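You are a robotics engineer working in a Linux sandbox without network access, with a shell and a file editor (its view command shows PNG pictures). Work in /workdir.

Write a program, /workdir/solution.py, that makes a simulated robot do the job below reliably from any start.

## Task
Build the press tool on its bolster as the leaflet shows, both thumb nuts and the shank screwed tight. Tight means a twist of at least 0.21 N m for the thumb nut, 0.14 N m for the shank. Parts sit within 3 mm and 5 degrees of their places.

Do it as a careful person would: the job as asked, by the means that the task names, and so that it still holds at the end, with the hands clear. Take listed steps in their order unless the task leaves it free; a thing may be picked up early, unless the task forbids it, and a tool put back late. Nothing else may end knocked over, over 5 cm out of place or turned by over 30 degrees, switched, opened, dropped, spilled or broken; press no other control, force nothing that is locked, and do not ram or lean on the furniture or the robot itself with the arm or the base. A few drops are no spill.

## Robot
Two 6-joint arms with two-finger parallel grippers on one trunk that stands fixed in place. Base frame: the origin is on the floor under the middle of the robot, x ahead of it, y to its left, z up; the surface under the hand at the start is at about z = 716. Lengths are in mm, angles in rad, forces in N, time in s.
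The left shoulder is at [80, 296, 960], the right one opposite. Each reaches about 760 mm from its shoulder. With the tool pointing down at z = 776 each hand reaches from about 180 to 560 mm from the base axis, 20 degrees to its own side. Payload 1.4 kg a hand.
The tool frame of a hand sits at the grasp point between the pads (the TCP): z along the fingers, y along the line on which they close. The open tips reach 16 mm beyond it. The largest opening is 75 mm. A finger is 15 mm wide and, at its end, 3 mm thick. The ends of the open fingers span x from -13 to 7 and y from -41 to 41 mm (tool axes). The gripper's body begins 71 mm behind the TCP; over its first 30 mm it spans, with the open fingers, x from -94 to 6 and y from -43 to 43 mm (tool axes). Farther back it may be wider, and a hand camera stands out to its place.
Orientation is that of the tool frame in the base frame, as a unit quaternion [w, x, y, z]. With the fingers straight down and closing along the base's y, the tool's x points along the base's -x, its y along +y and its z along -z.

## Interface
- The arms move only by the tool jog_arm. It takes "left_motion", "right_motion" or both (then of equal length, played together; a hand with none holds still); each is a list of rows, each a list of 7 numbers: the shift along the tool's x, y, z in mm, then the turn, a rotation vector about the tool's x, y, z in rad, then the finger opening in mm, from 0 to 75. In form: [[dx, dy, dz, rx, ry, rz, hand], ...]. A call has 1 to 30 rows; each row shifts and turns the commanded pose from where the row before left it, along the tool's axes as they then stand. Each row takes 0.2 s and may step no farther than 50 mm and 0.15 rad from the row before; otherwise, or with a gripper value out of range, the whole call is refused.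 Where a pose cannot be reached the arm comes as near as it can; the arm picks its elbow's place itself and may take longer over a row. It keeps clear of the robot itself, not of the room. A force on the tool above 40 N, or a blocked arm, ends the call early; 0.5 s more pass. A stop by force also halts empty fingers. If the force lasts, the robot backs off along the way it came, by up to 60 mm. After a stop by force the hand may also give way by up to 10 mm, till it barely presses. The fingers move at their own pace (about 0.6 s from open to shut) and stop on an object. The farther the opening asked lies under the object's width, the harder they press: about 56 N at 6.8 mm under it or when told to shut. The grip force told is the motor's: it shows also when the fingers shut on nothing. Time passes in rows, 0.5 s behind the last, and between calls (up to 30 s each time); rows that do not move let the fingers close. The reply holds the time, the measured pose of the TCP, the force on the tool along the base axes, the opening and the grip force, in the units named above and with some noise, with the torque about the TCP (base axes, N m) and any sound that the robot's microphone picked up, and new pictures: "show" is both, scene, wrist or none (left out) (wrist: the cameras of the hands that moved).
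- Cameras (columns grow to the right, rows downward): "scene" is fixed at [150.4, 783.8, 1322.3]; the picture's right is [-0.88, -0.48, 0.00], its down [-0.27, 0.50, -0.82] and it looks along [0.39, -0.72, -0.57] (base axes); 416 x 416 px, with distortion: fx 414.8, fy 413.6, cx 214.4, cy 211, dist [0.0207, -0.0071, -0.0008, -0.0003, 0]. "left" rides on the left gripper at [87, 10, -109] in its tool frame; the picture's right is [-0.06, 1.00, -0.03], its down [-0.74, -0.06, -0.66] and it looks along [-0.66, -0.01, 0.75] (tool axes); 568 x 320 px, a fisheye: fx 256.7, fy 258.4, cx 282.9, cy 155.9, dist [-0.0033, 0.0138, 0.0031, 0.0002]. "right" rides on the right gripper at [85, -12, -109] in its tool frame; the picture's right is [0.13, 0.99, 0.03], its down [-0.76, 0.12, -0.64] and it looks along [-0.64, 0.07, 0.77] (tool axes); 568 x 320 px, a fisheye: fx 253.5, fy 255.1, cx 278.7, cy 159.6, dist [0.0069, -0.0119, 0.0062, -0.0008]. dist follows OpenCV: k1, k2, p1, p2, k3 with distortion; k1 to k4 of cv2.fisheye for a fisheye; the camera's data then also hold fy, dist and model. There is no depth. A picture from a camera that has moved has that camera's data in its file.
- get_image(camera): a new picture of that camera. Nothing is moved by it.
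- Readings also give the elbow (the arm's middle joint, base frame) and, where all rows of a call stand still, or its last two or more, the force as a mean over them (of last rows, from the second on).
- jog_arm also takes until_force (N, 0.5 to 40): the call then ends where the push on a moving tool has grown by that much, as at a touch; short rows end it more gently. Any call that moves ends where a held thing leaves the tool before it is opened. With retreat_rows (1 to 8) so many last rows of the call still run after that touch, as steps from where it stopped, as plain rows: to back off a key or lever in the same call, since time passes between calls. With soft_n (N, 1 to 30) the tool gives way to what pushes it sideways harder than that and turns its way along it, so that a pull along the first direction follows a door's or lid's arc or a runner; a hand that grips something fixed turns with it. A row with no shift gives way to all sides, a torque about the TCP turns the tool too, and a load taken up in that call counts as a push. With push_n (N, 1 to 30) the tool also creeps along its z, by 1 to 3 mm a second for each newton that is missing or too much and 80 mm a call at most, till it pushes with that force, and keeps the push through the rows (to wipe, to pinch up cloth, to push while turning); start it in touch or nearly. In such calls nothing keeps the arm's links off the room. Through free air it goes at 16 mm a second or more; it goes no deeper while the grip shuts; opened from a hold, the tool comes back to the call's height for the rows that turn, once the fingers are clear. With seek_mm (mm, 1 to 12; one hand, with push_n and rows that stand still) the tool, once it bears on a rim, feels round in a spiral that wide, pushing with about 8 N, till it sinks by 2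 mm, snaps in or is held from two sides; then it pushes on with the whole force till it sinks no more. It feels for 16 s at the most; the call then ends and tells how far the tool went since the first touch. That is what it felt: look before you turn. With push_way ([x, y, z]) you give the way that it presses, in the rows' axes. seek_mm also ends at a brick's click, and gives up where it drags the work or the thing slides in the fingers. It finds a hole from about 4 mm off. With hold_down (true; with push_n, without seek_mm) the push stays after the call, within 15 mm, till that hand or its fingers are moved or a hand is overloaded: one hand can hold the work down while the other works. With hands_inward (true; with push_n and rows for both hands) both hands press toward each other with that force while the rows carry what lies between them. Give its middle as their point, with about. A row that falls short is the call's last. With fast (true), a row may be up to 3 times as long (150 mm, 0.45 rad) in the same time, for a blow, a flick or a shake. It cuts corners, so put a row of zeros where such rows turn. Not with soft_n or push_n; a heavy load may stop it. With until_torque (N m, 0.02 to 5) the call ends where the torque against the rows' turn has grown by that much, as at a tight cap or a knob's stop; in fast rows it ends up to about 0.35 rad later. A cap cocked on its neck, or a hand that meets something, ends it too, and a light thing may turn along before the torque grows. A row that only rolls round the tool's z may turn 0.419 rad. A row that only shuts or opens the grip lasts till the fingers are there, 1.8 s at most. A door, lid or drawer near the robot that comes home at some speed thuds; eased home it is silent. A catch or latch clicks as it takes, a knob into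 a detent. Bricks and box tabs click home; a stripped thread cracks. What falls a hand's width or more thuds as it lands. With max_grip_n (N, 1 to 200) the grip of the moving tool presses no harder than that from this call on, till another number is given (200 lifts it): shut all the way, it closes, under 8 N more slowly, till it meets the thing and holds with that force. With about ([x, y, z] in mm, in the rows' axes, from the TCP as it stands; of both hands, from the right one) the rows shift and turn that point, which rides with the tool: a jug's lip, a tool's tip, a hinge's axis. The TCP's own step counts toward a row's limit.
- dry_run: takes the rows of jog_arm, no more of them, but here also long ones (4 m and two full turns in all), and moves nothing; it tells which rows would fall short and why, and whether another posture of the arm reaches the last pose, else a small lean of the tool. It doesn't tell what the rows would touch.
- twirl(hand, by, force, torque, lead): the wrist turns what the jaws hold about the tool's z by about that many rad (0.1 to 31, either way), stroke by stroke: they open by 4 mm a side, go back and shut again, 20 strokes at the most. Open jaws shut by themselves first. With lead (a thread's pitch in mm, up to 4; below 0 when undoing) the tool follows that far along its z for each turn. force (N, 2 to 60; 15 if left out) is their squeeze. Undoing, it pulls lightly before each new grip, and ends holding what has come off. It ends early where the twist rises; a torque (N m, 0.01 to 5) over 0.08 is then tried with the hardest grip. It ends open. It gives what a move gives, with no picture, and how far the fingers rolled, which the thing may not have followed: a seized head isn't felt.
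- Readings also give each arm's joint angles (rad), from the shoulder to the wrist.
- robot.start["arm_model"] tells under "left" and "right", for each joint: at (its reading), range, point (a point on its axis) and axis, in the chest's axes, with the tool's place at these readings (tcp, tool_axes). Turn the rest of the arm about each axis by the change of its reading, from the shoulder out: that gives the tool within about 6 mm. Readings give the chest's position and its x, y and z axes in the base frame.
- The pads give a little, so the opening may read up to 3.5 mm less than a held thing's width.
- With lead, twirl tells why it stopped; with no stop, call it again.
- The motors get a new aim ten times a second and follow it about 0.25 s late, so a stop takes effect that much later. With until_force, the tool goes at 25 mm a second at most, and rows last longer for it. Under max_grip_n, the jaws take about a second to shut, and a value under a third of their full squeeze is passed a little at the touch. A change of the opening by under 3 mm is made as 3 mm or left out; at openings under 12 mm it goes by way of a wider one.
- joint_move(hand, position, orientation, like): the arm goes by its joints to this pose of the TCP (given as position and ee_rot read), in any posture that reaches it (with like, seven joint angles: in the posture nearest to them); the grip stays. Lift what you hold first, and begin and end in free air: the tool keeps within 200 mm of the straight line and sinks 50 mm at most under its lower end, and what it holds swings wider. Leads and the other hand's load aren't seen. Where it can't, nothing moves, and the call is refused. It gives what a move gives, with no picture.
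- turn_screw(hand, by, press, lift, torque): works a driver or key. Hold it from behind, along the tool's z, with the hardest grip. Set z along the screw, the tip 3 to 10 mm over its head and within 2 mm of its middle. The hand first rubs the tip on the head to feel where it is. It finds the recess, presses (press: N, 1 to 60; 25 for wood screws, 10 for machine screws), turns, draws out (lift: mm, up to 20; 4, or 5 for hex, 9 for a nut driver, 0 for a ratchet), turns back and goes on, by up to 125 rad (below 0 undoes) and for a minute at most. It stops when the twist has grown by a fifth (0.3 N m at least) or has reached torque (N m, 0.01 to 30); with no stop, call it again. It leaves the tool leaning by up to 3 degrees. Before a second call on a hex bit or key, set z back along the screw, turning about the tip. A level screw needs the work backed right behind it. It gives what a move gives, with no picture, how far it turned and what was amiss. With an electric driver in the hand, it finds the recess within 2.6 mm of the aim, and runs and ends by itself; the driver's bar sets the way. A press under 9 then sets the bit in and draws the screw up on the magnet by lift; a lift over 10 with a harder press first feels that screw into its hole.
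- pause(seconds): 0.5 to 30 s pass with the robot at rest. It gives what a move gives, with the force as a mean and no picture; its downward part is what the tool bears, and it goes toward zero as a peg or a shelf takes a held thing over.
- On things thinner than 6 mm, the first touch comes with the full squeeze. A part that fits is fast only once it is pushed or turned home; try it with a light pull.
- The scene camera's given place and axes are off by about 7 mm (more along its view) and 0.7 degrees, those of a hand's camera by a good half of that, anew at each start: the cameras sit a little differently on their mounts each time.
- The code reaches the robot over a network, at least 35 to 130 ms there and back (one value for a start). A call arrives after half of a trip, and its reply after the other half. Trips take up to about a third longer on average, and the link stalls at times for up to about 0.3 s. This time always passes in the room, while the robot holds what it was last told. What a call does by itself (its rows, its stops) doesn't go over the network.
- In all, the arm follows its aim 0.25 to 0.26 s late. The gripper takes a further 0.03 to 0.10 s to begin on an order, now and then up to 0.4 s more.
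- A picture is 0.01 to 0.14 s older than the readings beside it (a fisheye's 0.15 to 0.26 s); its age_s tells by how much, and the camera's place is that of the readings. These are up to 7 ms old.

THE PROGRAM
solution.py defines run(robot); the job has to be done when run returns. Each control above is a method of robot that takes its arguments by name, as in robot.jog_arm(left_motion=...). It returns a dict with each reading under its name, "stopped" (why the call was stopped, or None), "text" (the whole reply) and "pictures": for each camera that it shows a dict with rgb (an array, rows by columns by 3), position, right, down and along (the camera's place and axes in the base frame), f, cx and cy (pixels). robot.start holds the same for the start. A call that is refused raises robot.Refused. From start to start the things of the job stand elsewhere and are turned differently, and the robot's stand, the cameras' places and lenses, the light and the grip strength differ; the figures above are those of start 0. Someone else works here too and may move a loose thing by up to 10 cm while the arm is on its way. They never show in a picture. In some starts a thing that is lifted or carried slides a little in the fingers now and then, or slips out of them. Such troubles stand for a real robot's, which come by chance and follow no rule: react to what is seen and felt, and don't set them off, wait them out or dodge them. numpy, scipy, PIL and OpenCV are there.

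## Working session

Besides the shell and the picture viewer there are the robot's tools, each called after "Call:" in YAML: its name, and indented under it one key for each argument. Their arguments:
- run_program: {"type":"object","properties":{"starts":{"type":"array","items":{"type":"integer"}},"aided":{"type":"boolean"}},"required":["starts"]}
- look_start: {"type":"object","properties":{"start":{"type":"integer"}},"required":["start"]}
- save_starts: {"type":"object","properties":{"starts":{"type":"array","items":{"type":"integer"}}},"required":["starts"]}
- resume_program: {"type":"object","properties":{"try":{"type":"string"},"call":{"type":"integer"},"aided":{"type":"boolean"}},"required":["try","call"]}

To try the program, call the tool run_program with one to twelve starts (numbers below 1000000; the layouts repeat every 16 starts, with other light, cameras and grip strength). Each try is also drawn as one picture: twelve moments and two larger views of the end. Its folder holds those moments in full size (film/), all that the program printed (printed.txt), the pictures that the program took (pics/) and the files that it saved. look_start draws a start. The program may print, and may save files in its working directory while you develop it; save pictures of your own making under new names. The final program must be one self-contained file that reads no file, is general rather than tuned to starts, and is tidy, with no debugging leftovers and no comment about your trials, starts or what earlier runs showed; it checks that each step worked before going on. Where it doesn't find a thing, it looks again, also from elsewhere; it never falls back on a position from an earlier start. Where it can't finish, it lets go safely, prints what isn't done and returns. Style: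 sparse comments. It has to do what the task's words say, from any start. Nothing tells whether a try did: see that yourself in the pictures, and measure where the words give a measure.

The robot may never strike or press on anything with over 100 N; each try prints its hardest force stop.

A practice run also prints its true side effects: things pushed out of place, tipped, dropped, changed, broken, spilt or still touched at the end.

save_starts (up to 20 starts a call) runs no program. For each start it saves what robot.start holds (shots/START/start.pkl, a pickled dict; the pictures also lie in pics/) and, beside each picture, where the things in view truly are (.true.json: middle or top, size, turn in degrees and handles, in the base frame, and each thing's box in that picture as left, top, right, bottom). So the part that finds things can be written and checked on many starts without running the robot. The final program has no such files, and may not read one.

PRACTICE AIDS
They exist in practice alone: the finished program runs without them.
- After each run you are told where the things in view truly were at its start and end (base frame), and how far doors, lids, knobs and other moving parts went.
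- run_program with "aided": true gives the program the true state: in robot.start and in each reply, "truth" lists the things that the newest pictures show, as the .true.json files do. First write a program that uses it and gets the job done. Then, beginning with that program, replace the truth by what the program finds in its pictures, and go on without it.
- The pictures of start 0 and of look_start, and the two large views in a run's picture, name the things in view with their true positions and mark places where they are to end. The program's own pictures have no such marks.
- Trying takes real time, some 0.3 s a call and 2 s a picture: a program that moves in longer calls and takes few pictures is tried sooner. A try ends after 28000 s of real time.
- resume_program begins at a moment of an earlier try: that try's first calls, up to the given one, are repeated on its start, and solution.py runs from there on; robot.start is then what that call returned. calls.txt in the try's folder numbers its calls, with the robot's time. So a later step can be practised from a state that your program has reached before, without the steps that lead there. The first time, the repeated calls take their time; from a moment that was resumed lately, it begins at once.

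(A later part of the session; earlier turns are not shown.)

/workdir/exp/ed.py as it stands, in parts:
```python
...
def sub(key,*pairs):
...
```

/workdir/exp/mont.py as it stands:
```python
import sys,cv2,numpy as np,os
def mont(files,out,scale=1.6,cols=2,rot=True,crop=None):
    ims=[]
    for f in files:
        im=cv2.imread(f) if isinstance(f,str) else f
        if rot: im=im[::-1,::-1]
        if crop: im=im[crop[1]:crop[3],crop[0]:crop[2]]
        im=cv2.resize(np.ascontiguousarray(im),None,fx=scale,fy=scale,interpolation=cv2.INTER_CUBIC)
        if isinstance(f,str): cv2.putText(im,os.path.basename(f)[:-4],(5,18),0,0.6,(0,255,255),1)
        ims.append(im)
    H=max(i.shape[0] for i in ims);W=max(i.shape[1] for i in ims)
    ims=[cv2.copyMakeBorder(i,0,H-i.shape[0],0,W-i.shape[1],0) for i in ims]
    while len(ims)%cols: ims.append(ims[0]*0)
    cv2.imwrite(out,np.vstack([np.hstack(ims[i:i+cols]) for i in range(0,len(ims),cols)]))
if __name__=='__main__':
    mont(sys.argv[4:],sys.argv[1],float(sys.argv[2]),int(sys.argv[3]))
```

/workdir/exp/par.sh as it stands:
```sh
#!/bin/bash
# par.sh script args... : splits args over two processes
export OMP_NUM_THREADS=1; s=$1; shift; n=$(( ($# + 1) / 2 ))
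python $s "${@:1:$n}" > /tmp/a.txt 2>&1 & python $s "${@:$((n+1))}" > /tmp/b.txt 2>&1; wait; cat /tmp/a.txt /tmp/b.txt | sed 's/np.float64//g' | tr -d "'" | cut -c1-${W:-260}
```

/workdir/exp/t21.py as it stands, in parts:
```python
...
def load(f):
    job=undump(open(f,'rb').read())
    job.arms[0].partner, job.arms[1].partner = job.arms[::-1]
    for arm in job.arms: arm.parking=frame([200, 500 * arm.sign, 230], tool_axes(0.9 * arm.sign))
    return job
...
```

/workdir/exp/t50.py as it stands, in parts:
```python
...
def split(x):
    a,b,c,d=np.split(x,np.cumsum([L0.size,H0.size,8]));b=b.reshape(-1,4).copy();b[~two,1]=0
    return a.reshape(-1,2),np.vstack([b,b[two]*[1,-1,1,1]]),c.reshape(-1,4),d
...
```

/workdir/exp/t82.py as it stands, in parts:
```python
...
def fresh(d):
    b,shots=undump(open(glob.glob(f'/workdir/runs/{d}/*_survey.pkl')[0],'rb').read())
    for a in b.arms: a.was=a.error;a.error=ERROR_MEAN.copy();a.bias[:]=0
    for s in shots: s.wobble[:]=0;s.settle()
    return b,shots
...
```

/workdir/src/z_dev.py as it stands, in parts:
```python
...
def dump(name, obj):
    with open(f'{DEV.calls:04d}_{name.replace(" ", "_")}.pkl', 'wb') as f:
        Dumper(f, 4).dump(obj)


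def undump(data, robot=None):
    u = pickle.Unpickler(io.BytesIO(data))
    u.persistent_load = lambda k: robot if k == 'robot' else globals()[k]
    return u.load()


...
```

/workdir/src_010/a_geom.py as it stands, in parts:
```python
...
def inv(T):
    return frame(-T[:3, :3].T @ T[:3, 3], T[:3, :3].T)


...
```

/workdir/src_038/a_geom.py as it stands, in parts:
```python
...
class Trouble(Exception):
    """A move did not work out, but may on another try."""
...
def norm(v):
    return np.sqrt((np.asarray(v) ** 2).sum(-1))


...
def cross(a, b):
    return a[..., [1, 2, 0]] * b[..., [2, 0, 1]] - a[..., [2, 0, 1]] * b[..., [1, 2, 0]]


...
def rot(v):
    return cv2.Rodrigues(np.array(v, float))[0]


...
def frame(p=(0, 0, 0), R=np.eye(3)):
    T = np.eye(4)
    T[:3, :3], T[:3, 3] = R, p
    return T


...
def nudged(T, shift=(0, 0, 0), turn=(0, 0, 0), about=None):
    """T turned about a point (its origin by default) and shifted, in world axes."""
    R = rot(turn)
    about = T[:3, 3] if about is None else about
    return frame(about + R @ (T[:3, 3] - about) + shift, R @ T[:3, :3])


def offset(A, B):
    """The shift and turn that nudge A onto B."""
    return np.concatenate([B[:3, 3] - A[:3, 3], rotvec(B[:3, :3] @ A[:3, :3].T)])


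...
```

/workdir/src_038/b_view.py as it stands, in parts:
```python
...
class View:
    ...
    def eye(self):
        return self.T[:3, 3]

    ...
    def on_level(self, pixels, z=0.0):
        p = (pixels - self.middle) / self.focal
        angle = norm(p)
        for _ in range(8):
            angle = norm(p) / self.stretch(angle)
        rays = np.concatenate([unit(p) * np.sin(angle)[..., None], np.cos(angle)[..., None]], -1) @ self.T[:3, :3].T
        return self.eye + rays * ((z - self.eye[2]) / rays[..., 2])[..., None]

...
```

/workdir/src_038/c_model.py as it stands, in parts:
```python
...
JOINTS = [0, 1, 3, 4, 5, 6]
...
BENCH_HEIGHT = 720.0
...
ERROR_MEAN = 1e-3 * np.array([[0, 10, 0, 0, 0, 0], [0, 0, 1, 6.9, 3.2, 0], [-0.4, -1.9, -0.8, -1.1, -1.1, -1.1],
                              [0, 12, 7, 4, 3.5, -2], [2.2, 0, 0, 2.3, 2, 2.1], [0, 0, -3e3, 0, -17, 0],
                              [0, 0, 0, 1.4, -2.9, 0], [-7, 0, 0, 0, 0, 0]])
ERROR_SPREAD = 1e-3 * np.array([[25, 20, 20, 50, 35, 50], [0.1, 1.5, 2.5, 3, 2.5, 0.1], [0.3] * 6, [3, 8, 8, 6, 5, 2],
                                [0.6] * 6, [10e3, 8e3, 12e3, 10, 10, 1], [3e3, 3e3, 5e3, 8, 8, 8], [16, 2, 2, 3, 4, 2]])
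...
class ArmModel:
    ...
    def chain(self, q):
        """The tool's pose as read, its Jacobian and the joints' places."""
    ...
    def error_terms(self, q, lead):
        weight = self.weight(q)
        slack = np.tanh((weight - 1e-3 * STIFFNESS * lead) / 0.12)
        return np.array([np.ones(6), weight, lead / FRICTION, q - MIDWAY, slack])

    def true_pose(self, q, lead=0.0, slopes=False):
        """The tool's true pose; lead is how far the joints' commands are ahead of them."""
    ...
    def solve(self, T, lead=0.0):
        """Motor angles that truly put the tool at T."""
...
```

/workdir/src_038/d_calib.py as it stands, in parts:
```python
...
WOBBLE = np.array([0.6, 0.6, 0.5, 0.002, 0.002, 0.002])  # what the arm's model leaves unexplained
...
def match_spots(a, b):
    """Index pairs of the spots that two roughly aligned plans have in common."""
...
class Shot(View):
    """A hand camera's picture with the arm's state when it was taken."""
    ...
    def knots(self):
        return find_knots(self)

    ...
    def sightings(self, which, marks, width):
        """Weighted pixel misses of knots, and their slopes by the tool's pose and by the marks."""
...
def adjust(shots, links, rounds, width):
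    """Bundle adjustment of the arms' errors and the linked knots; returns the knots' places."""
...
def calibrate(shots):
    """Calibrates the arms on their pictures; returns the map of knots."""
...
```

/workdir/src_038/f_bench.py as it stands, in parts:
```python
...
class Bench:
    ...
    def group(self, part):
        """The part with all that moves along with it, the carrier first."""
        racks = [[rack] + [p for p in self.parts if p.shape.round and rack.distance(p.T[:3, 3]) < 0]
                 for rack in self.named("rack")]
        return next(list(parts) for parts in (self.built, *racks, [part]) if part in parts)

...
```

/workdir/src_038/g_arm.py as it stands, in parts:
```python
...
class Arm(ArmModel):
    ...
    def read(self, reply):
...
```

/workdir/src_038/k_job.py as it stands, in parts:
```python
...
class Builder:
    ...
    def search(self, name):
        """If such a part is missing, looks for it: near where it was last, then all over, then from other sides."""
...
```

```bash
cd /workdir/exp && export OMP_NUM_THREADS=1 && cat ed.py | head -30; cat > e80.py <<'E'
from ed import sub
sub('d','def match_spots(a, b):…class Shot(View):','''def match_spots(a, b, doubt):
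    """Index pairs of the spots that two plans have in common, warped against each other by about doubt times WARP.

    Each possible pair seeds a guess at the warp, which grows by the likeliest further pair; the best guess wins.
    """
    i, j = np.nonzero(norm(a[:, None] - b) < 3 * WARP[0] * doubt)
    if len(i) < 4:
        return np.zeros((0, 2), int)
    x, y = (a[i] - a[i].mean(0)).T
    basis = np.column_stack([x ** 0, x, y, x * x, x * y, y * y]) * WARP * doubt
    misses, cov = np.tile(b[j] - a[i], (len(i), 1, 1)), np.tile(np.eye(6), (len(i), 1, 1))
    (taken, barred), odds = np.zeros((2, len(i), len(i)), bool), np.zeros(len(i))
    seeds = chosen = np.arange(len(i))
    while len(seeds):
        taken[seeds, chosen] = True
        barred[seeds] |= (i[chosen, None] == i) | (j[chosen, None] == j)
        pull = np.einsum("sij,sj->si", cov[seeds], basis[chosen])
        gain = pull / ((pull * basis[chosen]).sum(1, keepdims=True) + 0.25)
        misses[seeds] -= (gain @ basis.T)[..., None] * misses[seeds, chosen][:, None]
        cov[seeds] -= gain[..., None] * pull[:, None]
        variance = ((basis @ cov[seeds]) * basis).sum(-1) + 0.25
        merits = (np.log(80 / variance) - norm(misses[seeds]) ** 2 / (2 * variance)) * ~barred[seeds]
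        odds[seeds] += merits.max(1)
        seeds, chosen = seeds[merits.max(1) > 0], merits.argmax(1)[merits.max(1) > 0]
    return np.column_stack([i, j])[taken[odds.argmax()] & (odds.max() > 10)]


''',
'WOBBLE = np.array([0.6','WARP = np.array([25, 0.05, 0.05, 1.5e-4, 1.5e-4, 1.5e-4])  # shift, stretch and bend of an uncalibrated plan\nWOBBLE = np.array([0.6',
'''    def settle(self):''','''    @property
    def spots(self):
        return self.on_level(self.knots)[:, :2]

    def settle(self):''',
'places = np.vstack([shot.on_level(shot.knots)[:, :2] for shot in shots])','places = np.vstack([shot.spots for shot in shots])',
'''    first = np.cumsum([0] + [len(shot.knots) for shot in shots])…def locate''','''    first = np.cumsum([0] + [len(shot.knots) for shot in shots])
    for doubt, rounds in ((1.0, 12), (0.3, 8)):
        pairs = itertools.combinations(zip(first, [shot.spots for shot in shots]), 2)
        links = np.vstack([match_spots(a, b, doubt) + [i, j] for (i, a), (j, b) in pairs])
        if len(links) < 30:
            raise Trouble("the bench shows too few marks to calibrate on")
        adjust(shots, links, rounds, 25 * doubt)
    for radius in (2, 1.5):
        tree = cKDTree(np.vstack([shot.spots for shot in shots]))
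        marks = adjust(shots, sorted(tree.query_pairs(radius)), 4, radius)
    return marks


''',
'''    tree, which = cKDTree(marks), []…        shot.wobble += solve(J.T''','''    tree, pairs = cKDTree(marks), match_spots(shot.spots, marks, 0.3)
    for radius in (30, 8, 3, 2, 1.5, 1.5)[not len(pairs):]:
        gap, nearest = tree.query(shot.spots)
        which = np.flatnonzero(gap < min(radius, 5))
        which, nearest = pairs.T if radius > 3 and len(pairs) else (which, nearest[which])
        miss, J, _ = shot.sightings(which, marks[nearest], 0.4 * radius)
''')
E
python e80.py; cat > t84.py <<'E'
exec(open('/workdir/exp/t82.py').read().split('if __name__')[0])
rng=np.random.default_rng(0)
for d in sys.argv[1:]:
    out=[]
    for keep in (1,0.6):
        b,shots=fresh(d);t=time.time()
        for s in shots: s.knots=s.knots[rng.random(len(s.knots))<keep]
        try: marks=calibrate(shots)
        except Trouble: out.append('FAIL');continue
        tree=cKDTree(marks)
        n=[int((tree.query(x.spots)[0]<1.5).sum()) for x in shots]
        if keep==1:
            ref=[s.tool for s in shots]
            for a in b.arms: a.error,a.was=a.was,a.error
            old=max(norm(offset(s.arm.true_pose(s.q,s.lead),s.tool)[:3]) for s in shots)
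            out.append(f'marks {len(marks)} min {sorted(n)[:3]} sum {sum(n)} wob {max(norm(s.wobble/WOBBLE) for s in shots):.1f} vs old {old:.1f} t {time.time()-t:.1f}')
        else: out.append(f'| {max(norm(offset(T,s.tool)[:3]) for T,s in zip(ref,shots)):.1f} {sorted(n)[:3]}')
    print(d,*out,flush=True)
E
time ./par.sh t84.py $(cd ../runs; ls -d 038_* 035_* 034_*) 2>&1 | sort
```

```text
import glob
def sub(key,*pairs):
    f=glob.glob(f'/workdir/src/{key}_*.py')[0];s=open(f).read()
    for a,b in zip(pairs[::2],pairs[1::2]):
        if '…' in a:
            p,q=a.split('…');assert s.count(p)==1,(s.count(p),p);i=s.index(p);j=s.index(q,i+len(p)) if q else len(s)
            s=s[:i]+b+s[j:]
        else:
            assert s.count(a)==1,(s.count(a),a);s=s.replace(a,b)
    open(f,'w').write(s)
            ~~~~~^^^
    b,shots=fresh(d);t=time.time()
  File "/workdir/exp/t84.py", line 6, in <module>
  File "<string>", line 3, in fresh
034_start208 marks 101 min [9, 9, 10] sum 566 wob 7.7 vs old 6.9 t 1.3 | 6.0 [0, 0, 4]
034_start209 marks 125 min [9, 14, 14] sum 600 wob 1.8 vs old 0.8 t 1.5 | 0.6 [5, 7, 8]
034_start211 marks 114 min [10, 11, 11] sum 552 wob 4.2 vs old 2.1 t 1.5 | 0.9 [2, 4, 5]
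034_start212 marks 92 min [7, 10, 10] sum 488 wob 2.1 vs old 1.0 t 1.3 FAIL
035_start231 marks 123 min [14, 14, 14] sum 611 wob 2.4 vs old 1.0 t 1.6 | 0.7 [7, 8, 9]
035_start233 marks 123 min [10, 12, 13] sum 613 wob 2.8 vs old 1.5 t 1.6 | 1.2 [4, 5, 6]
035_start235 marks 120 min [9, 11, 13] sum 565 wob 3.7 vs old 2.0 t 1.5 FAIL
035_start236 marks 93 min [5, 7, 9] sum 504 wob 4.4 vs old 4.1 t 1.3 | 2.7 [3, 3, 3]
035_start237 marks 93 min [9, 11, 11] sum 491 wob 4.3 vs old 3.8 t 1.5 FAIL
035_start238 marks 125 min [11, 12, 12] sum 580 wob 2.1 vs old 1.4 t 1.6 | 1.1 [5, 6, 6]
038_start240 marks 94 min [0, 9, 9] sum 507 wob 4.3 vs old 3.1 t 1.4 FAIL
038_start241 marks 114 min [9, 10, 11] sum 536 wob 1.9 vs old 0.9 t 1.4 FAIL
038_start242 marks 99 min [7, 8, 9] sum 481 wob 2.3 vs old 0.9 t 1.3 | 1.2 [4, 5, 5]
038_start244 marks 121 min [9, 13, 13] sum 607 wob 2.7 vs old 1.1 t 1.7 | 1.4 [1, 1, 5]
038_start245 marks 117 min [12, 12, 12] sum 593 wob 2.8 vs old 1.3 t 1.8 | 1.0 [6, 6, 7]
038_start246 marks 122 min [9, 12, 13] sum 567 wob 2.9 vs old 1.3 t 1.5 FAIL
038_start248 marks 102 min [7, 7, 10] sum 542 wob 5.3 vs old 2.7 t 1.5 FAIL
038_start250 marks 103 min [10, 11, 12] sum 479 wob 3.4 vs old 9.8 t 1.4 FAIL
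038_start252 marks 107 min [8, 9, 9] sum 548 wob 4.0 vs old 2.3 t 1.4 | 4.0 [0, 0, 0]
038_start255 marks 121 min [10, 12, 13] sum 591 wob 2.6 vs old 1.2 t 1.7 FAIL
IndexError: list index out of range
Traceback (most recent call last):
real	0m39.471s
user	0m48.292s
sys	0m1.349s
```

```bash
cd /workdir/exp && export OMP_NUM_THREADS=1 && cat > t85.py <<'E'
exec(open('/workdir/exp/t82.py').read().split('if __name')[0])
rng=np.random.default_rng(1);adj=adjust
def adjust(shots,links,r,w):
    m=adj(shots,links,r,w);tree=cKDTree(m)
    print('  links',len(links),'marks',len(m),[int((tree.query(x.spots)[0]<1.5).sum()) for x in shots]);return m
for d,keep in (('038_start241',.6),('038_start246',.6),('038_start255',.6),('038_start240',1),('034_start208',1),('038_start248',1)):
        b,shots=fresh(d);print(d)
        for s in shots: s.knots=s.knots[rng.random(len(s.knots))<keep]
        try: marks=calibrate(shots)
        except Trouble: print('FAIL')
        print('  ',np.array([norm(s.wobble/WOBBLE) for s in shots]).round(0))
E
python t85.py
```

```text
038_start241
FAIL
   [0. 0. 0. 0. 0. 0. 0. 0. 0. 0. 0. 0. 0. 0. 0. 0. 0. 0. 0. 0. 0. 0. 0. 0. 0. 0. 0. 0.]
038_start246
  links 59 marks 33 [0, 0, 0, 10, 8, 1, 0, 0, 0, 0, 0, 8, 2, 3, 0, 0, 0, 2, 7, 7, 0, 0, 0, 12, 11, 14, 1, 11]
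  links 154 marks 50 [0, 0, 8, 10, 12, 9, 1, 0, 0, 0, 3, 9, 11, 6, 6, 1, 8, 0, 11, 16, 0, 5, 0, 12, 21, 16, 7, 15]
  links 391 marks 81 [4, 7, 10, 10, 15, 11, 5, 5, 8, 7, 6, 16, 12, 12, 7, 5, 10, 5, 13, 20, 5, 8, 7, 13, 22, 16, 11, 18]
  links 462 marks 84 [4, 7, 10, 10, 15, 12, 6, 6, 9, 7, 7, 16, 12, 12, 7, 6, 10, 6, 13, 20, 7, 9, 7, 11, 20, 16, 13, 18]
   [0. 1. 1. 1. 1. 1. 1. 1. 1. 1. 1. 1. 1. 1. 0. 1. 1. 1. 1. 1. 1. 0. 1. 2. 2. 1. 1. 2.]
038_start255
  links 103 marks 54 [8, 8, 7, 2, 15, 4, 10, 10, 5, 0, 4, 9, 5, 11, 3, 2, 1, 4, 18, 13, 5, 4, 5, 7, 18, 6, 11, 11]
  links 305 marks 87 [11, 13, 14, 11, 19, 11, 11, 13, 12, 6, 7, 11, 13, 13, 4, 13, 12, 9, 18, 20, 10, 4, 9, 8, 21, 9, 15, 16]
  links 710 marks 93 [12, 15, 16, 13, 19, 15, 12, 14, 15, 8, 11, 14, 13, 14, 5, 13, 13, 11, 19, 22, 9, 4, 10, 8, 20, 10, 14, 16]
  links 698 marks 92 [12, 15, 16, 13, 19, 14, 12, 14, 15, 8, 11, 14, 13, 14, 5, 13, 13, 10, 19, 21, 9, 4, 10, 8, 20, 10, 13, 16]
   [2. 1. 1. 2. 0. 1. 0. 2. 1. 1. 0. 1. 1. 0. 1. 0. 1. 1. 1. 1. 0. 1. 1. 0. 1. 0. 1. 0.]
038_start240
  links 777 marks 95 [9, 13, 20, 9, 9, 27, 5, 13, 18, 15, 19, 11, 22, 10, 15, 17, 26, 0, 20, 34, 22, 19, 23, 10, 25, 20, 20, 22]
  links 1334 marks 99 [9, 15, 22, 10, 15, 26, 8, 13, 17, 16, 20, 13, 25, 10, 16, 20, 27, 0, 20, 37, 24, 22, 26, 13, 26, 20, 21, 24]
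  links 1500 marks 100 [9, 17, 23, 10, 16, 26, 9, 14, 18, 14, 20, 13, 25, 10, 16, 20, 27, 0, 20, 36, 24, 22, 26, 13, 25, 20, 21, 24]
  links 1453 marks 94 [9, 17, 22, 10, 16, 26, 9, 13, 18, 14, 20, 13, 25, 10, 16, 20, 25, 0, 20, 36, 22, 20, 26, 13, 24, 20, 20, 23]
   [1. 1. 1. 1. 1. 0. 1. 2. 1. 2. 2. 1. 1. 2. 1. 4. 3. 0. 2. 4. 3. 1. 2. 1. 4. 3. 3. 2.]
034_start208
  links 1129 marks 95 [9, 22, 24, 11, 19, 35, 10, 15, 18, 19, 23, 20, 23, 13, 12, 11, 21, 0, 20, 28, 17, 28, 28, 16, 25, 24, 13, 23]
  links 1566 marks 104 [9, 22, 24, 13, 21, 35, 11, 15, 20, 20, 23, 20, 24, 13, 14, 16, 21, 9, 20, 30, 19, 30, 28, 19, 26, 24, 20, 25]
  links 1777 marks 103 [9, 22, 24, 13, 21, 35, 11, 15, 19, 20, 23, 20, 24, 13, 14, 16, 21, 9, 20, 30, 19, 30, 28, 19, 25, 24, 20, 25]
  links 1759 marks 101 [9, 22, 24, 13, 21, 35, 10, 15, 19, 19, 22, 20, 24, 13, 14, 16, 21, 9, 20, 30, 19, 30, 28, 19, 25, 24, 20, 25]
   [0. 1. 1. 1. 1. 1. 1. 1. 1. 1. 1. 1. 1. 1. 1. 4. 4. 8. 2. 4. 5. 3. 2. 1. 5. 4. 3. 2.]
038_start248
  links 1172 marks 108 [9, 13, 12, 18, 24, 18, 22, 14, 25, 14, 15, 17, 26, 33, 7, 1, 19, 15, 32, 25, 13, 13, 18, 18, 28, 32, 34, 25]
  links 1531 marks 106 [10, 13, 14, 19, 24, 19, 23, 14, 25, 14, 15, 17, 26, 33, 8, 4, 19, 15, 32, 26, 13, 13, 17, 16, 27, 31, 34, 25]
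  links 1676 marks 108 [10, 14, 14, 19, 23, 19, 23, 14, 25, 14, 15, 17, 26, 33, 7, 7, 20, 15, 33, 26, 12, 14, 19, 17, 27, 32, 33, 25]
  links 1627 marks 102 [10, 14, 14, 18, 23, 19, 23, 14, 25, 14, 15, 17, 26, 33, 7, 7, 19, 15, 32, 26, 12, 14, 17, 16, 27, 30, 32, 23]
   [0. 1. 1. 1. 1. 1. 0. 1. 1. 1. 0. 1. 1. 1. 0. 1. 1. 2. 2. 2. 1. 1. 2. 2. 5. 2. 2. 2.]
```

```bash
cd /workdir/exp && export OMP_NUM_THREADS=1 && cat > t86.py <<'E'
exec(open('/workdir/exp/t82.py').read().split('if __name')[0])
np.set_printoptions(precision=1)
for d in sys.argv[1:]:
        b,shots=fresh(d);print(d)
        marks=calibrate(shots)
        a=b.arms[1];print(((a.error-ERROR_MEAN)/ERROR_SPREAD))
        for s in shots:
            if s.arm is a: print('  ',s.q.round(2).tolist(),(s.lead*1e3).round(),s.wobble*[1,1,1,1e3,1e3,1e3])
E
python t86.py 034_start208 038_start240; sed -n 125,168p ../src/c_model.py
```

```text
034_start208
[[-0.8  0.2  0.9  2.2 -0.4  0.4]
 [ 0.  -0.  -2.4  1.6  0.3  0. ]
 [ 0.  -1.2 -0.1  1.5  0.1  0.6]
 [ 0.3  1.5 -1.2  0.2 -0.8 -0.1]
 [ 0.7  0.   0.  -0.6 -0.  -1. ]
 [ 1.2 -0.2  0.3  0.9 -0.4 -0. ]
 [ 0.6  0.4  0.9  0.6  0.2 -0. ]
 [-3.6  0.7  0.4  0.4 -1.6 -0.8]]
   [-0.47, 0.52, 1.75, 1.37, 1.65, -0.15] [  4.  19. -18.  18.  18. -15.] [-0.3  0.4 -0.1  0.9 -0.3  1.4]
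   [0.37, 0.49, 1.81, 1.38, 1.61, 0.14] [ -2. -20.   0.   6.  11.  13.] [-1.7  0.  -0.6 -0.9  3.2  1.1]
   [0.67, 0.73, 1.4, 1.35, 1.24, 0.53] [  1.  26. -17.  -9. -17.  15.] [-1.5 -1.2  0.3 -3.2  1.6  1.5]
   [0.83, 0.9, 0.94, 1.28, 1.66, -0.57] [  8.  26. -21. -10.  21. -14.] [ 2.8  2.   1.   4.9 -6.9  4.4]
   [0.42, 0.92, 0.9, 1.24, 1.49, 0.82] [ -5.  25. -16. -10. -15.  14.] [-0.7 -0.9 -0.1 -1.1  2.  -2.3]
   [0.37, 0.78, 1.1, 1.43, 1.56, -0.03] [ -9. -36.  20.  43.  18. -11.] [ 1.9  0.8  0.   0.3 -3.5 -0.1]
   [-0.17, 0.69, 1.39, 1.36, 1.59, 0.72] [ -6. -34.  13. -15.  10.  10.] [ 2.5  0.   0.3  0.2 -5.7  0.3]
   [-0.92, 0.74, 1.27, 1.42, 1.56, 0.09] [  4.  29. -26.  22. -16. -13.] [ 0.2 -0.5  0.4 -0.4 -4.5  1.2]
   [-0.46, 0.8, 1.13, 1.43, 1.57, -0.44] [  2.  22. -16.  25.  14. -16.] [ 0.4  0.   0.6  1.4 -0.7  0.2]
   [-0.48, 0.86, 0.97, 1.1, 1.61, 0.21] [ -8.  23. -12. -11.  18.  14.] [ 0.4  0.6 -0.2 -0.4  0.2 -0.4]
   [-0.13, 1.04, 0.68, 1.42, 1.61, -0.83] [  2.  26. -14.  50.  -2. -19.] [-2.3 -0.3 -0.1 -0.8  5.9 -3.5]
   [0.19, 1.0, 0.73, 1.34, 1.69, 0.28] [  1. -32.  -0. -10.  18.  20.] [-1.2 -0.6 -0.4 -0.   2.5 -5.1]
   [0.55, 0.98, 0.76, 1.26, 1.57, 0.04] [ -1. -43.  19. -22. -13. -14.] [-1.   0.3 -0.3  1.5  3.2 -1. ]
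   [0.4, 0.48, 1.62, 1.04, 1.56, 1.2] [ -7. -34.  18. -15. -14.  14.] [ 0.4 -0.6 -0.7 -0.4  1.1  2.4]
038_start240
[[-0.8  0.5  1.   1.8 -0.4  0.4]
 [ 0.  -0.1 -1.4  0.8  0.3 -0. ]
 [-0.   0.3 -0.4 -0.6  0.3 -0.2]
 [ 0.5  1.2 -1.4  0.2 -0.9 -0.9]
 [ 0.5  0.   0.   0.6 -0.5  0.1]
 [ 1.2 -0.3  0.4  0.6 -0.3 -0. ]
 [ 0.9  1.3 -0.  -0.3  0.3 -0.2]
 [-2.8  1.2  0.4  0.4 -0.6 -0.5]]
   [-0.47, 0.52, 1.75, 1.37, 1.66, -0.15] [ 10.  20. -15.  15.  13. -10.] [-0.6  0.2  0.   0.3  0.3  1.9]
   [0.36, 0.49, 1.8, 1.38, 1.62, 0.14] [  5. -20.  10. -17.   3.  17.] [-0.8  0.3 -0.7 -1.3  2.2  6.8]
   [0.68, 0.74, 1.38, 1.35, 1.24, 0.53] [ -3.  17.  -0. -12. -18.  11.] [-0.2 -1.4  0.6 -2.6 -0.9 -1.1]
   [0.83, 0.9, 0.93, 1.29, 1.67, -0.57] [  5.  23. -12. -17.  15. -22.] [0. 0. 0. 0. 0. 0.]
   [0.41, 0.92, 0.89, 1.24, 1.5, 0.82] [ -7.  23. -10. -14. -20.  15.] [-1.   0.1  0.2  0.2  1.9 -2. ]
   [0.36, 0.78, 1.1, 1.43, 1.57, -0.04] [ -3. -40.  23.  44.  16. -10.] [ 2.1  0.6  0.2 -0.6 -4.1  1.9]
   [-0.17, 0.7, 1.38, 1.36, 1.59, 0.72] [ -5. -43.  24. -16.  11.   9.] [ 1.1  0.3  0.3  1.2 -3.7 -0.5]
   [-0.92, 0.75, 1.26, 1.42, 1.56, 0.09] [  0.  22. -16.  16. -18. -17.] [-0.1 -0.2  0.1 -0.6 -2.6  0.7]
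   [-0.45, 0.81, 1.12, 1.43, 1.58, -0.45] [  0.  15.  -7.  27.  16. -13.] [ 0.6 -0.3  0.4 -0.1 -1.6 -0.4]
   [-0.48, 0.84, 1.0, 1.09, 1.62, 0.21] [ -9.  38. -40.  -1.  14.  12.] [ 0.3  0.   0.1 -0.2 -0.1 -0.5]
   [-0.13, 1.06, 0.65, 1.42, 1.61, -0.84] [  3.  13.   6.  52. -13. -12.] [-1.5 -0.  -0.2  0.2  4.3 -3.5]
   [0.19, 1.0, 0.75, 1.32, 1.69, 0.29] [  4. -26. -12.   3.  14.  15.] [-1.4 -0.9 -0.5  1.2  2.8 -2.4]
   [0.55, 0.94, 0.82, 1.23, 1.56, 0.04] [ -1. -11. -37.   7. -13. -14.] [ 1.3  1.   0.1  2.6 -1.2 -0.8]
   [0.39, 0.47, 1.64, 1.03, 1.56, 1.2] [ -6. -23.   2.  -7. -14.  19.] [ 0.2  0.3 -0.7  1.   1.5  1.2]

    def leeway(self, q):
        """How far the nearest joint is from its limit, or the elbow from nearly straight."""
        return np.minimum(np.minimum(q - self.limits[0], self.limits[1] - q).min(-1), q[..., 2] - STRAIGHT_ELBOW - 0.22)

    def hand(self, gap):
        return [solid.at(frame(side * gap / 2 * Y)) for side in (1, -1) for solid in FINGERS[side]] + self.housing

    def balls(self, q):
        """Centres of the balls that cover the arm, as the robot reads it."""
        T, _, pivots = self.chain(q)
        links = LINK_BALLS[:, 0].astype(int)
        along = pivots[links + 1] - pivots[links]
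        outward = unit(cross(along, cross(Z, pivots[1] - pivots[0])))
        return np.vstack([pivots[links] + LINK_BALLS[:, 1:2] * along + LINK_BALLS[:, 2:3] * outward,
                          carry(T, HAND_BALLS[:, :3]), carry(T @ self.mount, [3, 2, -16])])

    def fit_mount(self, pictures):
        """Corrects the camera's place and colour cast by the fingers in (picture, opening) pairs."""
        def outline(gap, guess, x):
            ends = [(FINGER_OUTLINE + (gap + 0.4 + x[6]) / 2 * Y) * [1, side, 1] for side in (1, -1)]
            lines = [segment(a, b, 2.2) for e in ends for a, b in list(zip(e, e[1:]))[0 if gap > 30 else 2:]]
            points, tangents = (np.vstack(column) for column in zip(*lines))
            return carry(nudged(np.eye(4), guess + x[:3], x[3:6], self.mount[:3, 3]), points), tangents

        def fit(guess):
            x, share = fit_outlines(
                lambda x: [(view, *outline(gap, guess, x), lambda y, gap=gap: outline(gap, guess, y)[0]) for view, gap in views],
                [4, 3, 4, 0.005, 0.005, 0.005, 0.3], (14, 10, 7, 5, 3, 2, 2, 1.5))
            return share, nudged(np.eye(4), guess + x[:3], x[3:6], self.mount[:3, 3])

        views = [(View(picture, self.mount), gap) for picture, gap in pictures]
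        fits = [fit(guess) for guess in sorted(corners((0, -6, 6), (0, -5, 5, -10, 10), (0, -8, 8)), key=norm)]
        best = max(share for share, _ in fits)
        note("MOUNT", best, fits[0][0])
        if best < 0.5:
            raise Trouble(f"the {self.side} camera does not make out its fingers")
        self.mount = inv(next(motion for share, motion in fits if share > best - 0.03)) @ self.mount
        face = corners([7], (-12, -9, 9, 12), (-40, -45, -50))
        grey = np.median([view.sample(view.pixels(face + np.sign(face) * gap / 2 * Y)[None])
                          for view, gap in ((View(p, self.mount), gap) for p, gap in pictures)], (1, 2)).sum(0)
        self.white = grey / grey.mean()
```

```bash
cd /workdir/exp && export OMP_NUM_THREADS=1 && cat > t87.py <<'E'
exec(open('/workdir/exp/t82.py').read().split('if __name')[0])
np.set_printoptions(precision=0)
for d in sys.argv[1:]:
        if not glob.glob(f'/workdir/runs/{d}/*_survey.pkl'): continue
        b,shots=fresh(d)
        marks=calibrate(shots)
        for a in b.arms:
            w=np.sqrt(np.mean([norm(s.wobble/WOBBLE)**2 for s in shots if s.arm is a]))
            f=lambda v:' '.join(f'{x:4.0f}' for x in v)
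            print(f'{int(d[9:])%16:2d}',a.side[0],d[9:],f'w{w:.1f}','off',f(a.error[0]*1e3),'gear',f(a.error[3,:5]*1e3),'base',f(a.error[5,:5]*[1,1,1,1e3,1e3]),'str',f(a.error[7,[0,4]]*1e3))
E
./par.sh t87.py $(cd ../runs; ls -d 038_* 035_* 034_* 032_*) 2>&1 | sort | awk '{k=$1$2; if(c[k]++<1 || $1==0) print}'
```

```text
 0 l 192 w1.1 off   22    8   -3  -38   41   13 gear    0   12    8    4    2 base  -11    3    2   -4  -20 str    1    1
 0 l 208 w1.0 off   22   10   -0  -41   42    8 gear   -0   12    9    4    4 base  -12    1    3   -4  -21 str   -2    0
 0 l 224 w1.0 off   22   12   -4  -35   41    9 gear    1   11    6    5    2 base  -11    2    2   -5  -22 str   -1    1
 0 l 240 w1.3 off   20   15   -3  -37   40   11 gear    1   12   10    4    3 base  -12    3    2   -5  -22 str   -2    0
 0 r 192 w2.4 off  -18   25   11   94  -13   12 gear    1   19   -2    5   -3 base   11   -3    4    7  -20 str  -55   -2
 0 r 208 w3.8 off  -19   15   17  110  -15   18 gear    1   24   -3    5   -1 base   12   -1    0    9  -21 str  -64   -6
 0 r 224 w2.6 off  -19   18   18   97  -12   16 gear    1   22   -4    3   -3 base   11   -2    2    7  -21 str  -56   -4
 0 r 240 w2.7 off  -19   20   20   92  -13   18 gear    1   21   -4    5   -1 base   12   -3    2    6  -20 str  -52   -2
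 1 l 193 w1.1 off    5   19    1   27   21   34 gear    0   13    7    3    2 base    3   -0   -7   -1  -20 str   -0    0
 1 r 193 w1.1 off   16   12   -0  -10   41   20 gear   -0    9    4    5    3 base   -3    0   -5    4   -9 str   -2   -1
 2 l 242 w1.1 off   12   11   -5  -52  -11    2 gear    0   17    8    0    3 base   -5    0   -8    2  -16 str    3   -1
 2 r 242 w0.7 off   -5   12    5   13   37   51 gear    0   11    5    6    3 base    5   -0  -10    1  -15 str   -3   -0
 3 l 195 w2.3 off  -10   20   -6   76   -5   33 gear    1   20    6    7    0 base    1    1   -9   -1  -16 str  -15   -3
 3 r 195 w0.8 off   -6    8    2   14  -36  -45 gear    0    9    5    6    3 base   -2   -1   -7   -2  -12 str   -2   -2
 4 l 196 w1.2 off    8   20   -5  -42    1  -18 gear    0   10    8    4    2 base   -4   -1   -9   -0  -25 str   -2    2
 4 r 196 w1.1 off   -8   14   -1   20    8   -4 gear    0    9    5    6    1 base    4    1  -13   -1  -19 str   -0    0
 5 l 197 w0.9 off   -3   11   -1   29    6   22 gear    0   10    6    7    2 base    2    1   -1   -4  -11 str   -1    1
 5 r 197 w0.9 off    8   11    3   -9   12   25 gear    1   13    6    5    3 base   -2   -1   -3    2  -17 str   -2   -1
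 6 l 198 w0.8 off   -5   12   -4    7   24   27 gear   -0   10    6    5    2 base    5   -1   -0    1  -19 str   -5    1
 6 r 198 w1.9 off   13    5   -2  -51   12   67 gear    0   24    3    1    3 base   -5    1   -6   -1  -17 str   11   -5
 7 l 199 w1.1 off   -4   18   -9   41    7  -61 gear    2   10    6    4    2 base    2    0   -7   -1  -17 str   -2    0
 7 r 199 w0.9 off    4   13   -1  -19  -26  -29 gear   -0    9    7    5    1 base   -2   -0   -6   -2  -18 str   -1    0
 8 l 200 w1.0 off   -1   10    0  -17  -26  -64 gear    1   11    7    3    3 base   -4    2   -3    2  -17 str   -1    1
 8 r 200 w2.4 off  -15   20   -1   64  -18   72 gear    3   23    5    7    2 base    4   -2   -6    1  -23 str  -13   -3
 9 l 217 w1.7 off    3   15    0   51   17    5 gear    0   16    6    6    0 base   -1    0   -2   -2  -13 str   -5   -3
 9 r 217 w1.7 off    0   13    1   45    5   24 gear    1   12    4    6    1 base    1   -0   -1   -0  -11 str  -10    0
10 l 202 w2.0 off    8   -7   -2  -63   -0   20 gear    0   22    5   -0    2 base   -5    0  -11    4  -11 str   14   -3
10 r 202 w1.0 off  -14   15   -4   -7  -25  -14 gear    0   10    6    3    3 base    5   -0  -10   -1  -24 str   -3   -0
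11 l 219 w1.2 off  -13   14   -0   29  -16  -62 gear    1   12    7    3    2 base    6   -3   -3    3  -24 str   -7    1
11 r 219 w2.0 off    9    4   -2  -43    2  -66 gear    2   23    5    1    2 base   -7    3   -5    0  -11 str    2   -1
12 l 220 w2.1 off  -12   26   12   50   24   77 gear    0   24    8    7    2 base    4    3  -10   -1  -29 str  -13   -5
12 r 220 w0.9 off    2    8    1  -36  -55   -6 gear    0    9    7    6    2 base   -4   -3   -7   -2  -17 str   -3   -1
13 l 205 w1.4 off    3   12    5    7  -10    8 gear    0   10    8    4   -1 base   -3    1   -6    1  -13 str   -3    1
13 r 205 w2.1 off  -11   11    5   69   -2  -26 gear    0   16    1    6    1 base    3   -1   -7    3  -10 str  -19   -0
14 l 206 w0.7 off    7   11    2    8   56   23 gear    1   11    7    4    2 base    0   -0   -1   -4  -23 str   -0    0
14 r 206 w0.8 off    8    4    3  -19   -4   35 gear   -0   11    6    6    3 base   -0    0    1   -1   -8 str   -3    0
15 l 207 w1.4 off   -0   10   -1   -8   -4  -21 gear   -0    9    6    5    2 base   -1   -0    4   -0  -15 str   -2    2
15 r 207 w1.1 off   -3    6   -5   16   -3   20 gear   -1   12    4    5    1 base    1    0    2   -1   -8 str   -1    0
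```

```bash
cd /workdir/exp && export OMP_NUM_THREADS=1 && cat > t88.py <<'E'
exec(open('/workdir/exp/t82.py').read().split('if __name')[0])
import re
np.set_printoptions(precision=1)
TR={}
for l in open('/workdir/truths.txt'):
    if l.startswith('start'): s=int(l.split()[1]);TR[s%16]=[]
    else: TR[s%16].append(eval(re.search(r'\[.*?\]',l).group()))
def free(d):
    global WOBBLE
    b,shots=undump(open(glob.glob(f'/workdir/runs/{d}/*_survey.pkl')[0],'rb').read())
    P=np.array([p.centre[:2] for p in b.bench.parts if p.name not in('rack','bolster')]);T=np.array(TR[int(d[9:])%16])[:,:2]
    g,i=cKDTree(P).query(T);ok=g<25;p,t=P[i[ok]]@[1,1j],T[ok]@[1,1j]
    c=np.polyfit(p,t,1);old=np.polyval(c,b.bench.marks@[1,1j]);oldm=b.bench.marks
    b,shots=fresh(d);calibrate(shots)
    W=WOBBLE;WOBBLE=W*8
    for r in (2,1.5):
        marks=adjust(shots,sorted(cKDTree(np.vstack([s.spots for s in shots])).query_pairs(r)),4,r)
    WOBBLE=W
    m=match_spots(marks,oldm,0.3);c=np.polyfit(marks[m[:,0]]@[1,1j],old[m[:,1]],1)
    out=[]
    for s in shots:
        T=s.T.copy();T[:3,3]*=abs(c[0]);T=frame([c[1].real,c[1].imag,0],rot(np.angle(c[0])*Z))@T@inv(s.arm.mount)
        n=int((cKDTree(marks).query(s.spots)[0]<1.5).sum())
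        out.append((s.arm.side,s.q,s.lead,T,n))
    return b,out,abs(c[0])
if __name__=='__main__':
  for d in sys.argv[1:]:
    b,out,sc=free(d);print(d,sc)
    for side,q,lead,T,n in out:
        a=b.arms[side=='right'];R,J,_=a.chain(q);e=offset(R,nudged(T,-4*Z))
        if n>7 and abs(a.error[0,3])>.045: print(side[0],R[:3,3].round(),'dp',e[:3],round(norm(e[:3]),1),'dr',(e[3:]*1e3).round(),round(norm(e[3:])*1e3),'dq',(solve(J,e)*1e3).round())
E
python t88.py 034_start208 038_start250 038_start248
```

```text
034_start208 0.9972704984283941
r [ 250. -420.  168.] dp [9.9 9.9 8.7] 16.4 dr [ 62.  70. -33.] 100 dq [  19.   84. -111.  121.  -46.   35.]
r [ 253. -226.  170.] dp [ 6.4 -7.4 10.9] 14.7 dr [-30.  85. -24.] 93 dq [-38.  72. -97. 114.   5. -13.]
r [270. -38. 161.] dp [  9.4 -15.9   8. ] 20.2 dr [-70.  76. -22.] 105 dq [ -47.   69. -109.  149.   15.  -22.]
r [392.   2. 160.] dp [  6.  -24.1  -1.1] 24.9 dr [-67.  70. -27.] 101 dq [-47.  61. -96. 130.  -7. -20.]
r [474. -68. 160.] dp [ -9.1 -12.7  -4.2] 16.1 dr [-39. 109. -22.] 118 dq [ -20.   82. -128.  161.   -9.    3.]
r [ 407. -165.  180.] dp [-2.6 -8.6  2.6] 9.3 dr [-27.  92. -27.] 100 dq [ -23.   83. -123.  135.   -9.    3.]
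r [ 390. -330.  157.] dp [1.5 5.  4.4] 6.8 dr [ 37.  95. -23.] 104 dq [   1.   96. -136.  141.  -27.   16.]
r [ 266. -563.  165.] dp [14.5 17.6  2.4] 22.9 dr [103.  44. -31.] 116 dq [  36.   87. -110.  131.  -45.   57.]
r [ 384. -481.  168.] dp [-1.9 10.   2. ] 10.3 dr [ 69.  80. -34.] 111 dq [   3.   90. -131.  143.  -34.   31.]
r [ 486. -521.  166.] dp [-8.2 14.6 -9.1] 19.0 dr [ 80.  89. -21.] 122 dq [   8.   82. -115.  150.  -23.   35.]
r [ 523. -400.  159.] dp [-18.6  -0.7  -7.2] 20.0 dr [ 34. 106. -38.] 118 dq [ -15.   76. -107.  142.  -20.   23.]
r [ 521. -217.  157.] dp [-16.5  -8.3  -6.9] 19.7 dr [ -3. 118. -30.] 122 dq [ -18.   81. -113.  150.  -19.   13.]
r [470. -47. 162.] dp [-10.2 -17.2  -7.8] 21.5 dr [-53. 104. -27.] 120 dq [ -23.   76. -107.  148.   -8.    6.]
r [ 383. -118.  162.] dp [ -0.1 -11.   -1.9] 11.1 dr [-31. 100. -16.] 106 dq [ -31.   78. -102.  128.  -10.  -15.]
038_start250 0.9958411825936473
l [247. 426. 164.] dp [ -4.6  -0.9 -21.4] 21.9 dr [ 42. -70.  40.] 91 dq [ -17.  -47.  116. -148.   -8.   23.]
l [256. 226. 167.] dp [ -2.1 -10.3 -22. ] 24.4 dr [-16. -80.  35.] 89 dq [  24.  -25.   83. -134.  -17.   59.]
l [267.  37. 157.] dp [  0.6 -11.4 -20.8] 23.7 dr [-30. -66.  37.] 82 dq [  19.  -27.   93. -157.   -1.   62.]
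l [392.  -3. 158.] dp [ -1.1 -10.7 -15.2] 18.6 dr [-42. -42.  43.] 73 dq [  15.  -25.   99. -127.    4.   58.]
l [475.  70. 159.] dp [  2.   -5.3 -13.5] 14.6 dr [-20. -64.  36.] 76 dq [  10.  -87.  210. -192.   11.   44.]
l [400. 169. 185.] dp [ -0.6 -10.1 -17.4] 20.1 dr [-20. -70.  39.] 83 dq [  18.  -62.  149. -160.   -5.   57.]
l [392. 334. 158.] dp [ -1.6  -1.1 -15.8] 15.9 dr [ 18. -79.  35.] 88 dq [  -3.  -75.  158. -163.   -5.   32.]
l [265. 561. 163.] dp [-13.    6.2 -17.3] 22.5 dr [ 63. -47.  43.] 90 dq [ -43.  -78.  169. -169.   -0.    0.]
l [380. 479. 168.] dp [ -6.7   2.3 -15.5] 17.1 dr [ 33. -70.  43.] 88 dq [ -19. -100.  209. -186.   -6.   23.]
l [483. 520. 164.] dp [-7.9  3.4 -7.4] 11.4 dr [ 18. -63.  30.] 72 dq [ -19. -118.  241. -187.  -11.   13.]
l [513. 397. 156.] dp [ -0.3   3.7 -14. ] 14.5 dr [  9. -61.  50.] 80 dq [ -11. -118.  272. -214.   -0.   39.]
l [524. 216. 159.] dp [  4.1  -0.9 -14. ] 14.6 dr [-15. -63.  41.] 77 dq [  -3. -102.  243. -201.    1.   38.]
l [469.  40. 164.] dp [  2.3  -8.1 -13.6] 16.0 dr [-28. -50.  37.] 69 dq [  11.  -66.  177. -168.   11.   47.]
l [384. 118. 164.] dp [  0.9  -9.  -11.5] 14.6 dr [-16. -67.  34.] 77 dq [  24.  -39.  101. -130.   12.   58.]
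038_start248 0.9994484290779663
```

```bash
cd /workdir/exp && export OMP_NUM_THREADS=1 && sed -n 1,75p ../src/g_arm.py; cat > t89.py <<'E'
exec(open('/workdir/exp/t88.py').read().split("if __name__")[0])
for d in sys.argv[1:]:
    if not glob.glob(f'/workdir/runs/{d}/*_survey.pkl'): continue
    b,out,sc=free(d)
    for a in b.arms: 
        a.robot=None
    pickle.dump(([{k:getattr(a,k) for k in('side','zero','pivots','axes','home','base','error','limits')} for a in b.arms],out),open(f'cache/free_{d[9:]}.pkl','wb'))
E
./par.sh t89.py $(cd ../runs; ls -d 038_* 035_* 034_* 032_*); ls cache/free* | wc -l
cat > t90.py <<'E'
exec(open('/workdir/exp/t82.py').read().split('if __name')[0])
b,shots=fresh('035_start224');a=b.arms[1]
R=pickle.load(open('/workdir/runs/035_start224/replies.pkl','rb'))
for n,name,k,o in R[38:75:3]:
    if 'right_position' in o:
        T=a.chain(np.array(o['right_joint angles'])[JOINTS])[0];print(n,T[:3,3],o['right_position']-BENCH_HEIGHT*Z-T[:3,3],o['chest position'],o['right_elbow']-BENCH_HEIGHT*Z-a.chain(np.array(o['right_joint angles'])[JOINTS])[2][2])
E
python t90.py
```

```text
# ---------------------------------------------------------------- moving an arm

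ROW_SHIFT, ROW_TURN = 45.0, 0.142
APPROACH = np.array([1, 1, 1, -1, 1, 1])  # the way in which each joint comes to rest
IDLE = APPROACH * [0.6, 0.2, 0, 0.3, 0.5, 0.5]  # share of the friction that keeps the gears on one flank
RUN_UP = 0.013
SCATTER = np.array([1.2, 2.5, 4.5, 2.2, 1.5, 2.0]) * 1e-3

# A joint's lead by: friction, friction under weight, weight, load, and local errors forward and back.
LEAD_MEAN = np.array([[8.3, 9.2, 8, 14.4, 15.5, 15], [1.7, 1.95, 1.7, 1.7, 1.7, 1.7], [0, -0.55, -0.45, -1.3, -5, 0],
                      [1] * 6, [0] * 6, [0] * 6]).T
LEAD_SPREAD = np.array([[2.5] * 6, [0.3] * 6, [0.3, 0.3, 0.4, 3, 3, 1], [0.3] * 6,
                        [1, 3, 3, 2, 1.5, 1.5], [1, 6, 4, 2, 1.5, 1.5]]).T


def tool_axes(yaw, tilt=0.0, side=0.0):
    """Fingers down with the camera opposite yaw; tilt leans the fingertips toward yaw."""
    return rot(yaw * Z) @ rot(-tilt * Y) @ rot(side * X) @ np.diag([-1.0, 1, -1])


class Arm(ArmModel):
    """Drives an arm by its joints, commanding each ahead of its goal by its friction and load."""

    def __init__(self, robot, side):
        super().__init__(side, robot.start)
        self.robot, self.sign = robot, 1 if side == "left" else -1
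        self.command, self.synced = self.zero.copy(), True
        self.way = np.zeros(6)
        self.habit, self.habit_cov = LEAD_MEAN.copy(), LEAD_SPREAD[..., None] ** 2 * np.eye(6)
        self.held, self.grasp, self.load = None, np.eye(4), 0.0
        self.partner, self.parking = None, frame([200, 500 * self.sign, 230], tool_axes(0.9 * self.sign))
        self.berths = {"other arm": 45, "body": 25}
        self.read(robot.start)
        self.opening = min(self.gap, 75)

    def read(self, reply):
        q = np.array(reply[self.side + "_joint angles"])[JOINTS]
        told = frame(reply[self.side + "_position"] - BENCH_HEIGHT * Z, quat_matrix(reply[self.side + "_ee_rot"]))
        T, J, _ = self.chain(q)
        scale = np.array([10, 10, 10, 1e3, 1e3, 1e3])
        J = J * scale[:, None]
        self.q = q + solve(J.T @ J + 1e6 * np.eye(6), J.T @ (offset(T, told) * scale))
        self.gap = reply[self.side + "_finger_gap"]
        self.twist = reply[self.side + "_torque"][2]

    @property
    def pose(self):
        return self.true_pose(self.q, self.command - self.q)

    @property
    def parked(self):
        return norm(offset(self.pose, self.parking)[:3]) < 60

    @property
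    def slipped(self):
        return self.held and self.gap < self.held.shape.width - 3.5

    def rates(self):
        """How the held part, or else the tool, moves with each joint."""
        T, J, _ = self.chain(self.q)
        return np.vstack([J[:3] + cross(J[3:].T, T[:3, :3] @ self.grasp[:3, 3]).T, J[3:]])

    def rows_to(self, command, pace):
        step = offset(self.chain(self.command)[0], self.chain(command)[0]) / pace
        for count in itertools.count(2 + int(max(norm(step[:3]) / ROW_SHIFT, norm(step[3:]) / ROW_TURN))):
            poses = [self.chain(q)[0] for q in np.linspace(self.command, command, count)]
            steps = np.array([[*D[:3, 3], *rotvec(D)] for D in (inv(a) @ b for a, b in zip(poses, poses[1:]))])
            if norm(steps[:, :3]).max() < 49 * pace and norm(steps[:, 3:]).max() < 0.148 * pace:
                self.command = command
                return steps.tolist()

    def send(self, commands, rest=0, wait=0, **options):
        low = np.maximum(self.limits[0] + 0.01, [-9, -9, STRAIGHT_ELBOW + 0.12, -9, -9, -9])
        pace, still = 2.2 if options.get("fast") else 1, [[0.0] * 6]
        steps = [step for command in commands for step in self.rows_to(command.clip(low, self.limits[1] - 0.01), pace)]
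43
39 [ 248.79 -420.11  167.65] [ 0.41 -0.09  0.15] [-0.2, 0.0, 960.0] [ 0.66 -0.13 -0.24]
45 [ 255.39 -224.95  169.83] [ 0.01 -0.35  0.07] [-0.2, 0.0, 960.0] [-0.2   0.04  0.16]
51 [473.94 -68.68 160.26] [ 0.46  0.08 -0.06] [-0.2, 0.0, 960.0] [-0.01  0.51 -0.38]
57 [ 408.27 -165.93  180.1 ] [0.53 0.03 0.  ] [-0.2, 0.0, 960.0] [ 0.12  0.52 -0.44]
63 [ 384.44 -480.95  168.61] [0.36 0.45 0.49] [-0.2, 0.0, 960.0] [ 0.21  0.23 -0.35]
69 [ 523.1  -218.18  158.54] [ 0.1  -0.12  0.06] [-0.2, 0.0, 960.0] [ 0.63  0.06 -0.65]
75 [ 201.15 -502.64  232.58] [ 0.25 -0.26  0.22] [-0.2, 0.0, 960.0] [ 0.2   0.5  -0.26]
```

```bash
cd /workdir/exp && export OMP_NUM_THREADS=1 && cat > t91.py <<'E'
exec(open('/workdir/exp/off.py').read())
from scipy.optimize import least_squares
np.set_printoptions(precision=1)
def load(s,side):
    arms,out=pickle.load(open(f'/workdir/exp/cache/free_{s}.pkl','rb'))
    a=object.__new__(ArmModel);a.__dict__.update(arms[side=='r']);a.bias=np.zeros(6)
    return a,[(q,l,T) for sd,q,l,T,n in out if sd[0]==side and n>7]
def miss(P,T):
    e=offset(P,T);return np.r_[(e[:3]+cross(e[3:],-T[2,3]*Z))/[.5,.5,.7],e[3:]/.003]
def fit(a,D,comp):
    terms=[a.error_terms(q,l) for q,l,T in D]
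    def res(x):
        r=[]
        for (q,l,T),t in zip(D,terms):
            E=ERROR_MEAN[:5].copy();E[0]+=x[:6];E[1]+=x[14:20];E[3]+=x[20:26]
            P=comp(a,q,(E*t).sum(0),x[6:9])
            r.append(miss(nudged(P,x[9:12],ERROR_MEAN[5,3:]+[*x[12:14],0],a.pivots[0]),T))
        return np.r_[np.ravel(r),x/sd]
    sd=np.r_[[.05]*3,[.1]*3,[30]*3,2,2,10,.01,.01,ERROR_SPREAD[1],ERROR_SPREAD[3]]
    o=least_squares(res,0*sd,x_scale=sd,max_nfev=8);return 2*o.cost,o.x,o.fun[:6*len(D)].reshape(-1,6)
S=np.array([1e-3]*3+[1]*3)
def cart(a,q,d,c): return nudged(a.chain(q+d)[0],c)
def damped(lam,rows=6,n=1):
    def f(a,q,d,c):
        goal=nudged(a.chain(q+d)[0],c);q=q+d
        for _ in range(n):
            T,J,_=a.chain(q);J=(J*S[:,None])[:rows]
            q=q+J.T@solve(J@J.T+lam**2*np.eye(rows),(offset(T,goal)*S)[:rows])
        return a.chain(q)[0]
    return f
H={'cart':cart,'lin':damped(0),'d.02':damped(.02),'d.05':damped(.05),'p0':damped(0,3),'p.05':damped(.05,3)}
if __name__=='__main__':
  for s in sys.argv[1:]:
    a,D=load(s[:-1],s[-1]);print(s,len(D),{k:round(fit(a,D,f)[0]) for k,f in H.items()},flush=True)
E
time ./par.sh t91.py 208r 224r 250l 195l 200r 198r 205r 220l 219r 206l
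```

```text
208r 14 {cart: 1238, lin: 627, d.02: 609, d.05: 625, p0: 1266, p.05: 1267}
224r 13 {cart: 939, lin: 513, d.02: 502, d.05: 528, p0: 954, p.05: 954}
250l 14 {cart: 180, lin: 189, d.02: 175, d.05: 156, p0: 234, p.05: 235}
195l 14 {cart: 208, lin: 67, d.02: 76, d.05: 94, p0: 243, p.05: 243}
200r 14 {cart: 220, lin: 88, d.02: 96, d.05: 115, p0: 254, p.05: 255}
198r 14 {cart: 137, lin: 146, d.02: 136, d.05: 116, p0: 174, p.05: 174}
205r 14 {cart: 246, lin: 96, d.02: 101, d.05: 118, p0: 289, p.05: 290}
220l 14 {cart: 184, lin: 83, d.02: 90, d.05: 103, p0: 214, p.05: 214}
219r 14 {cart: 167, lin: 173, d.02: 165, d.05: 157, p0: 193, p.05: 192}
206l 14 {cart: 32, lin: 32, d.02: 31, d.05: 32, p0: 32, p.05: 32}
real	0m30.480s
user	0m57.735s
sys	0m0.162s
```

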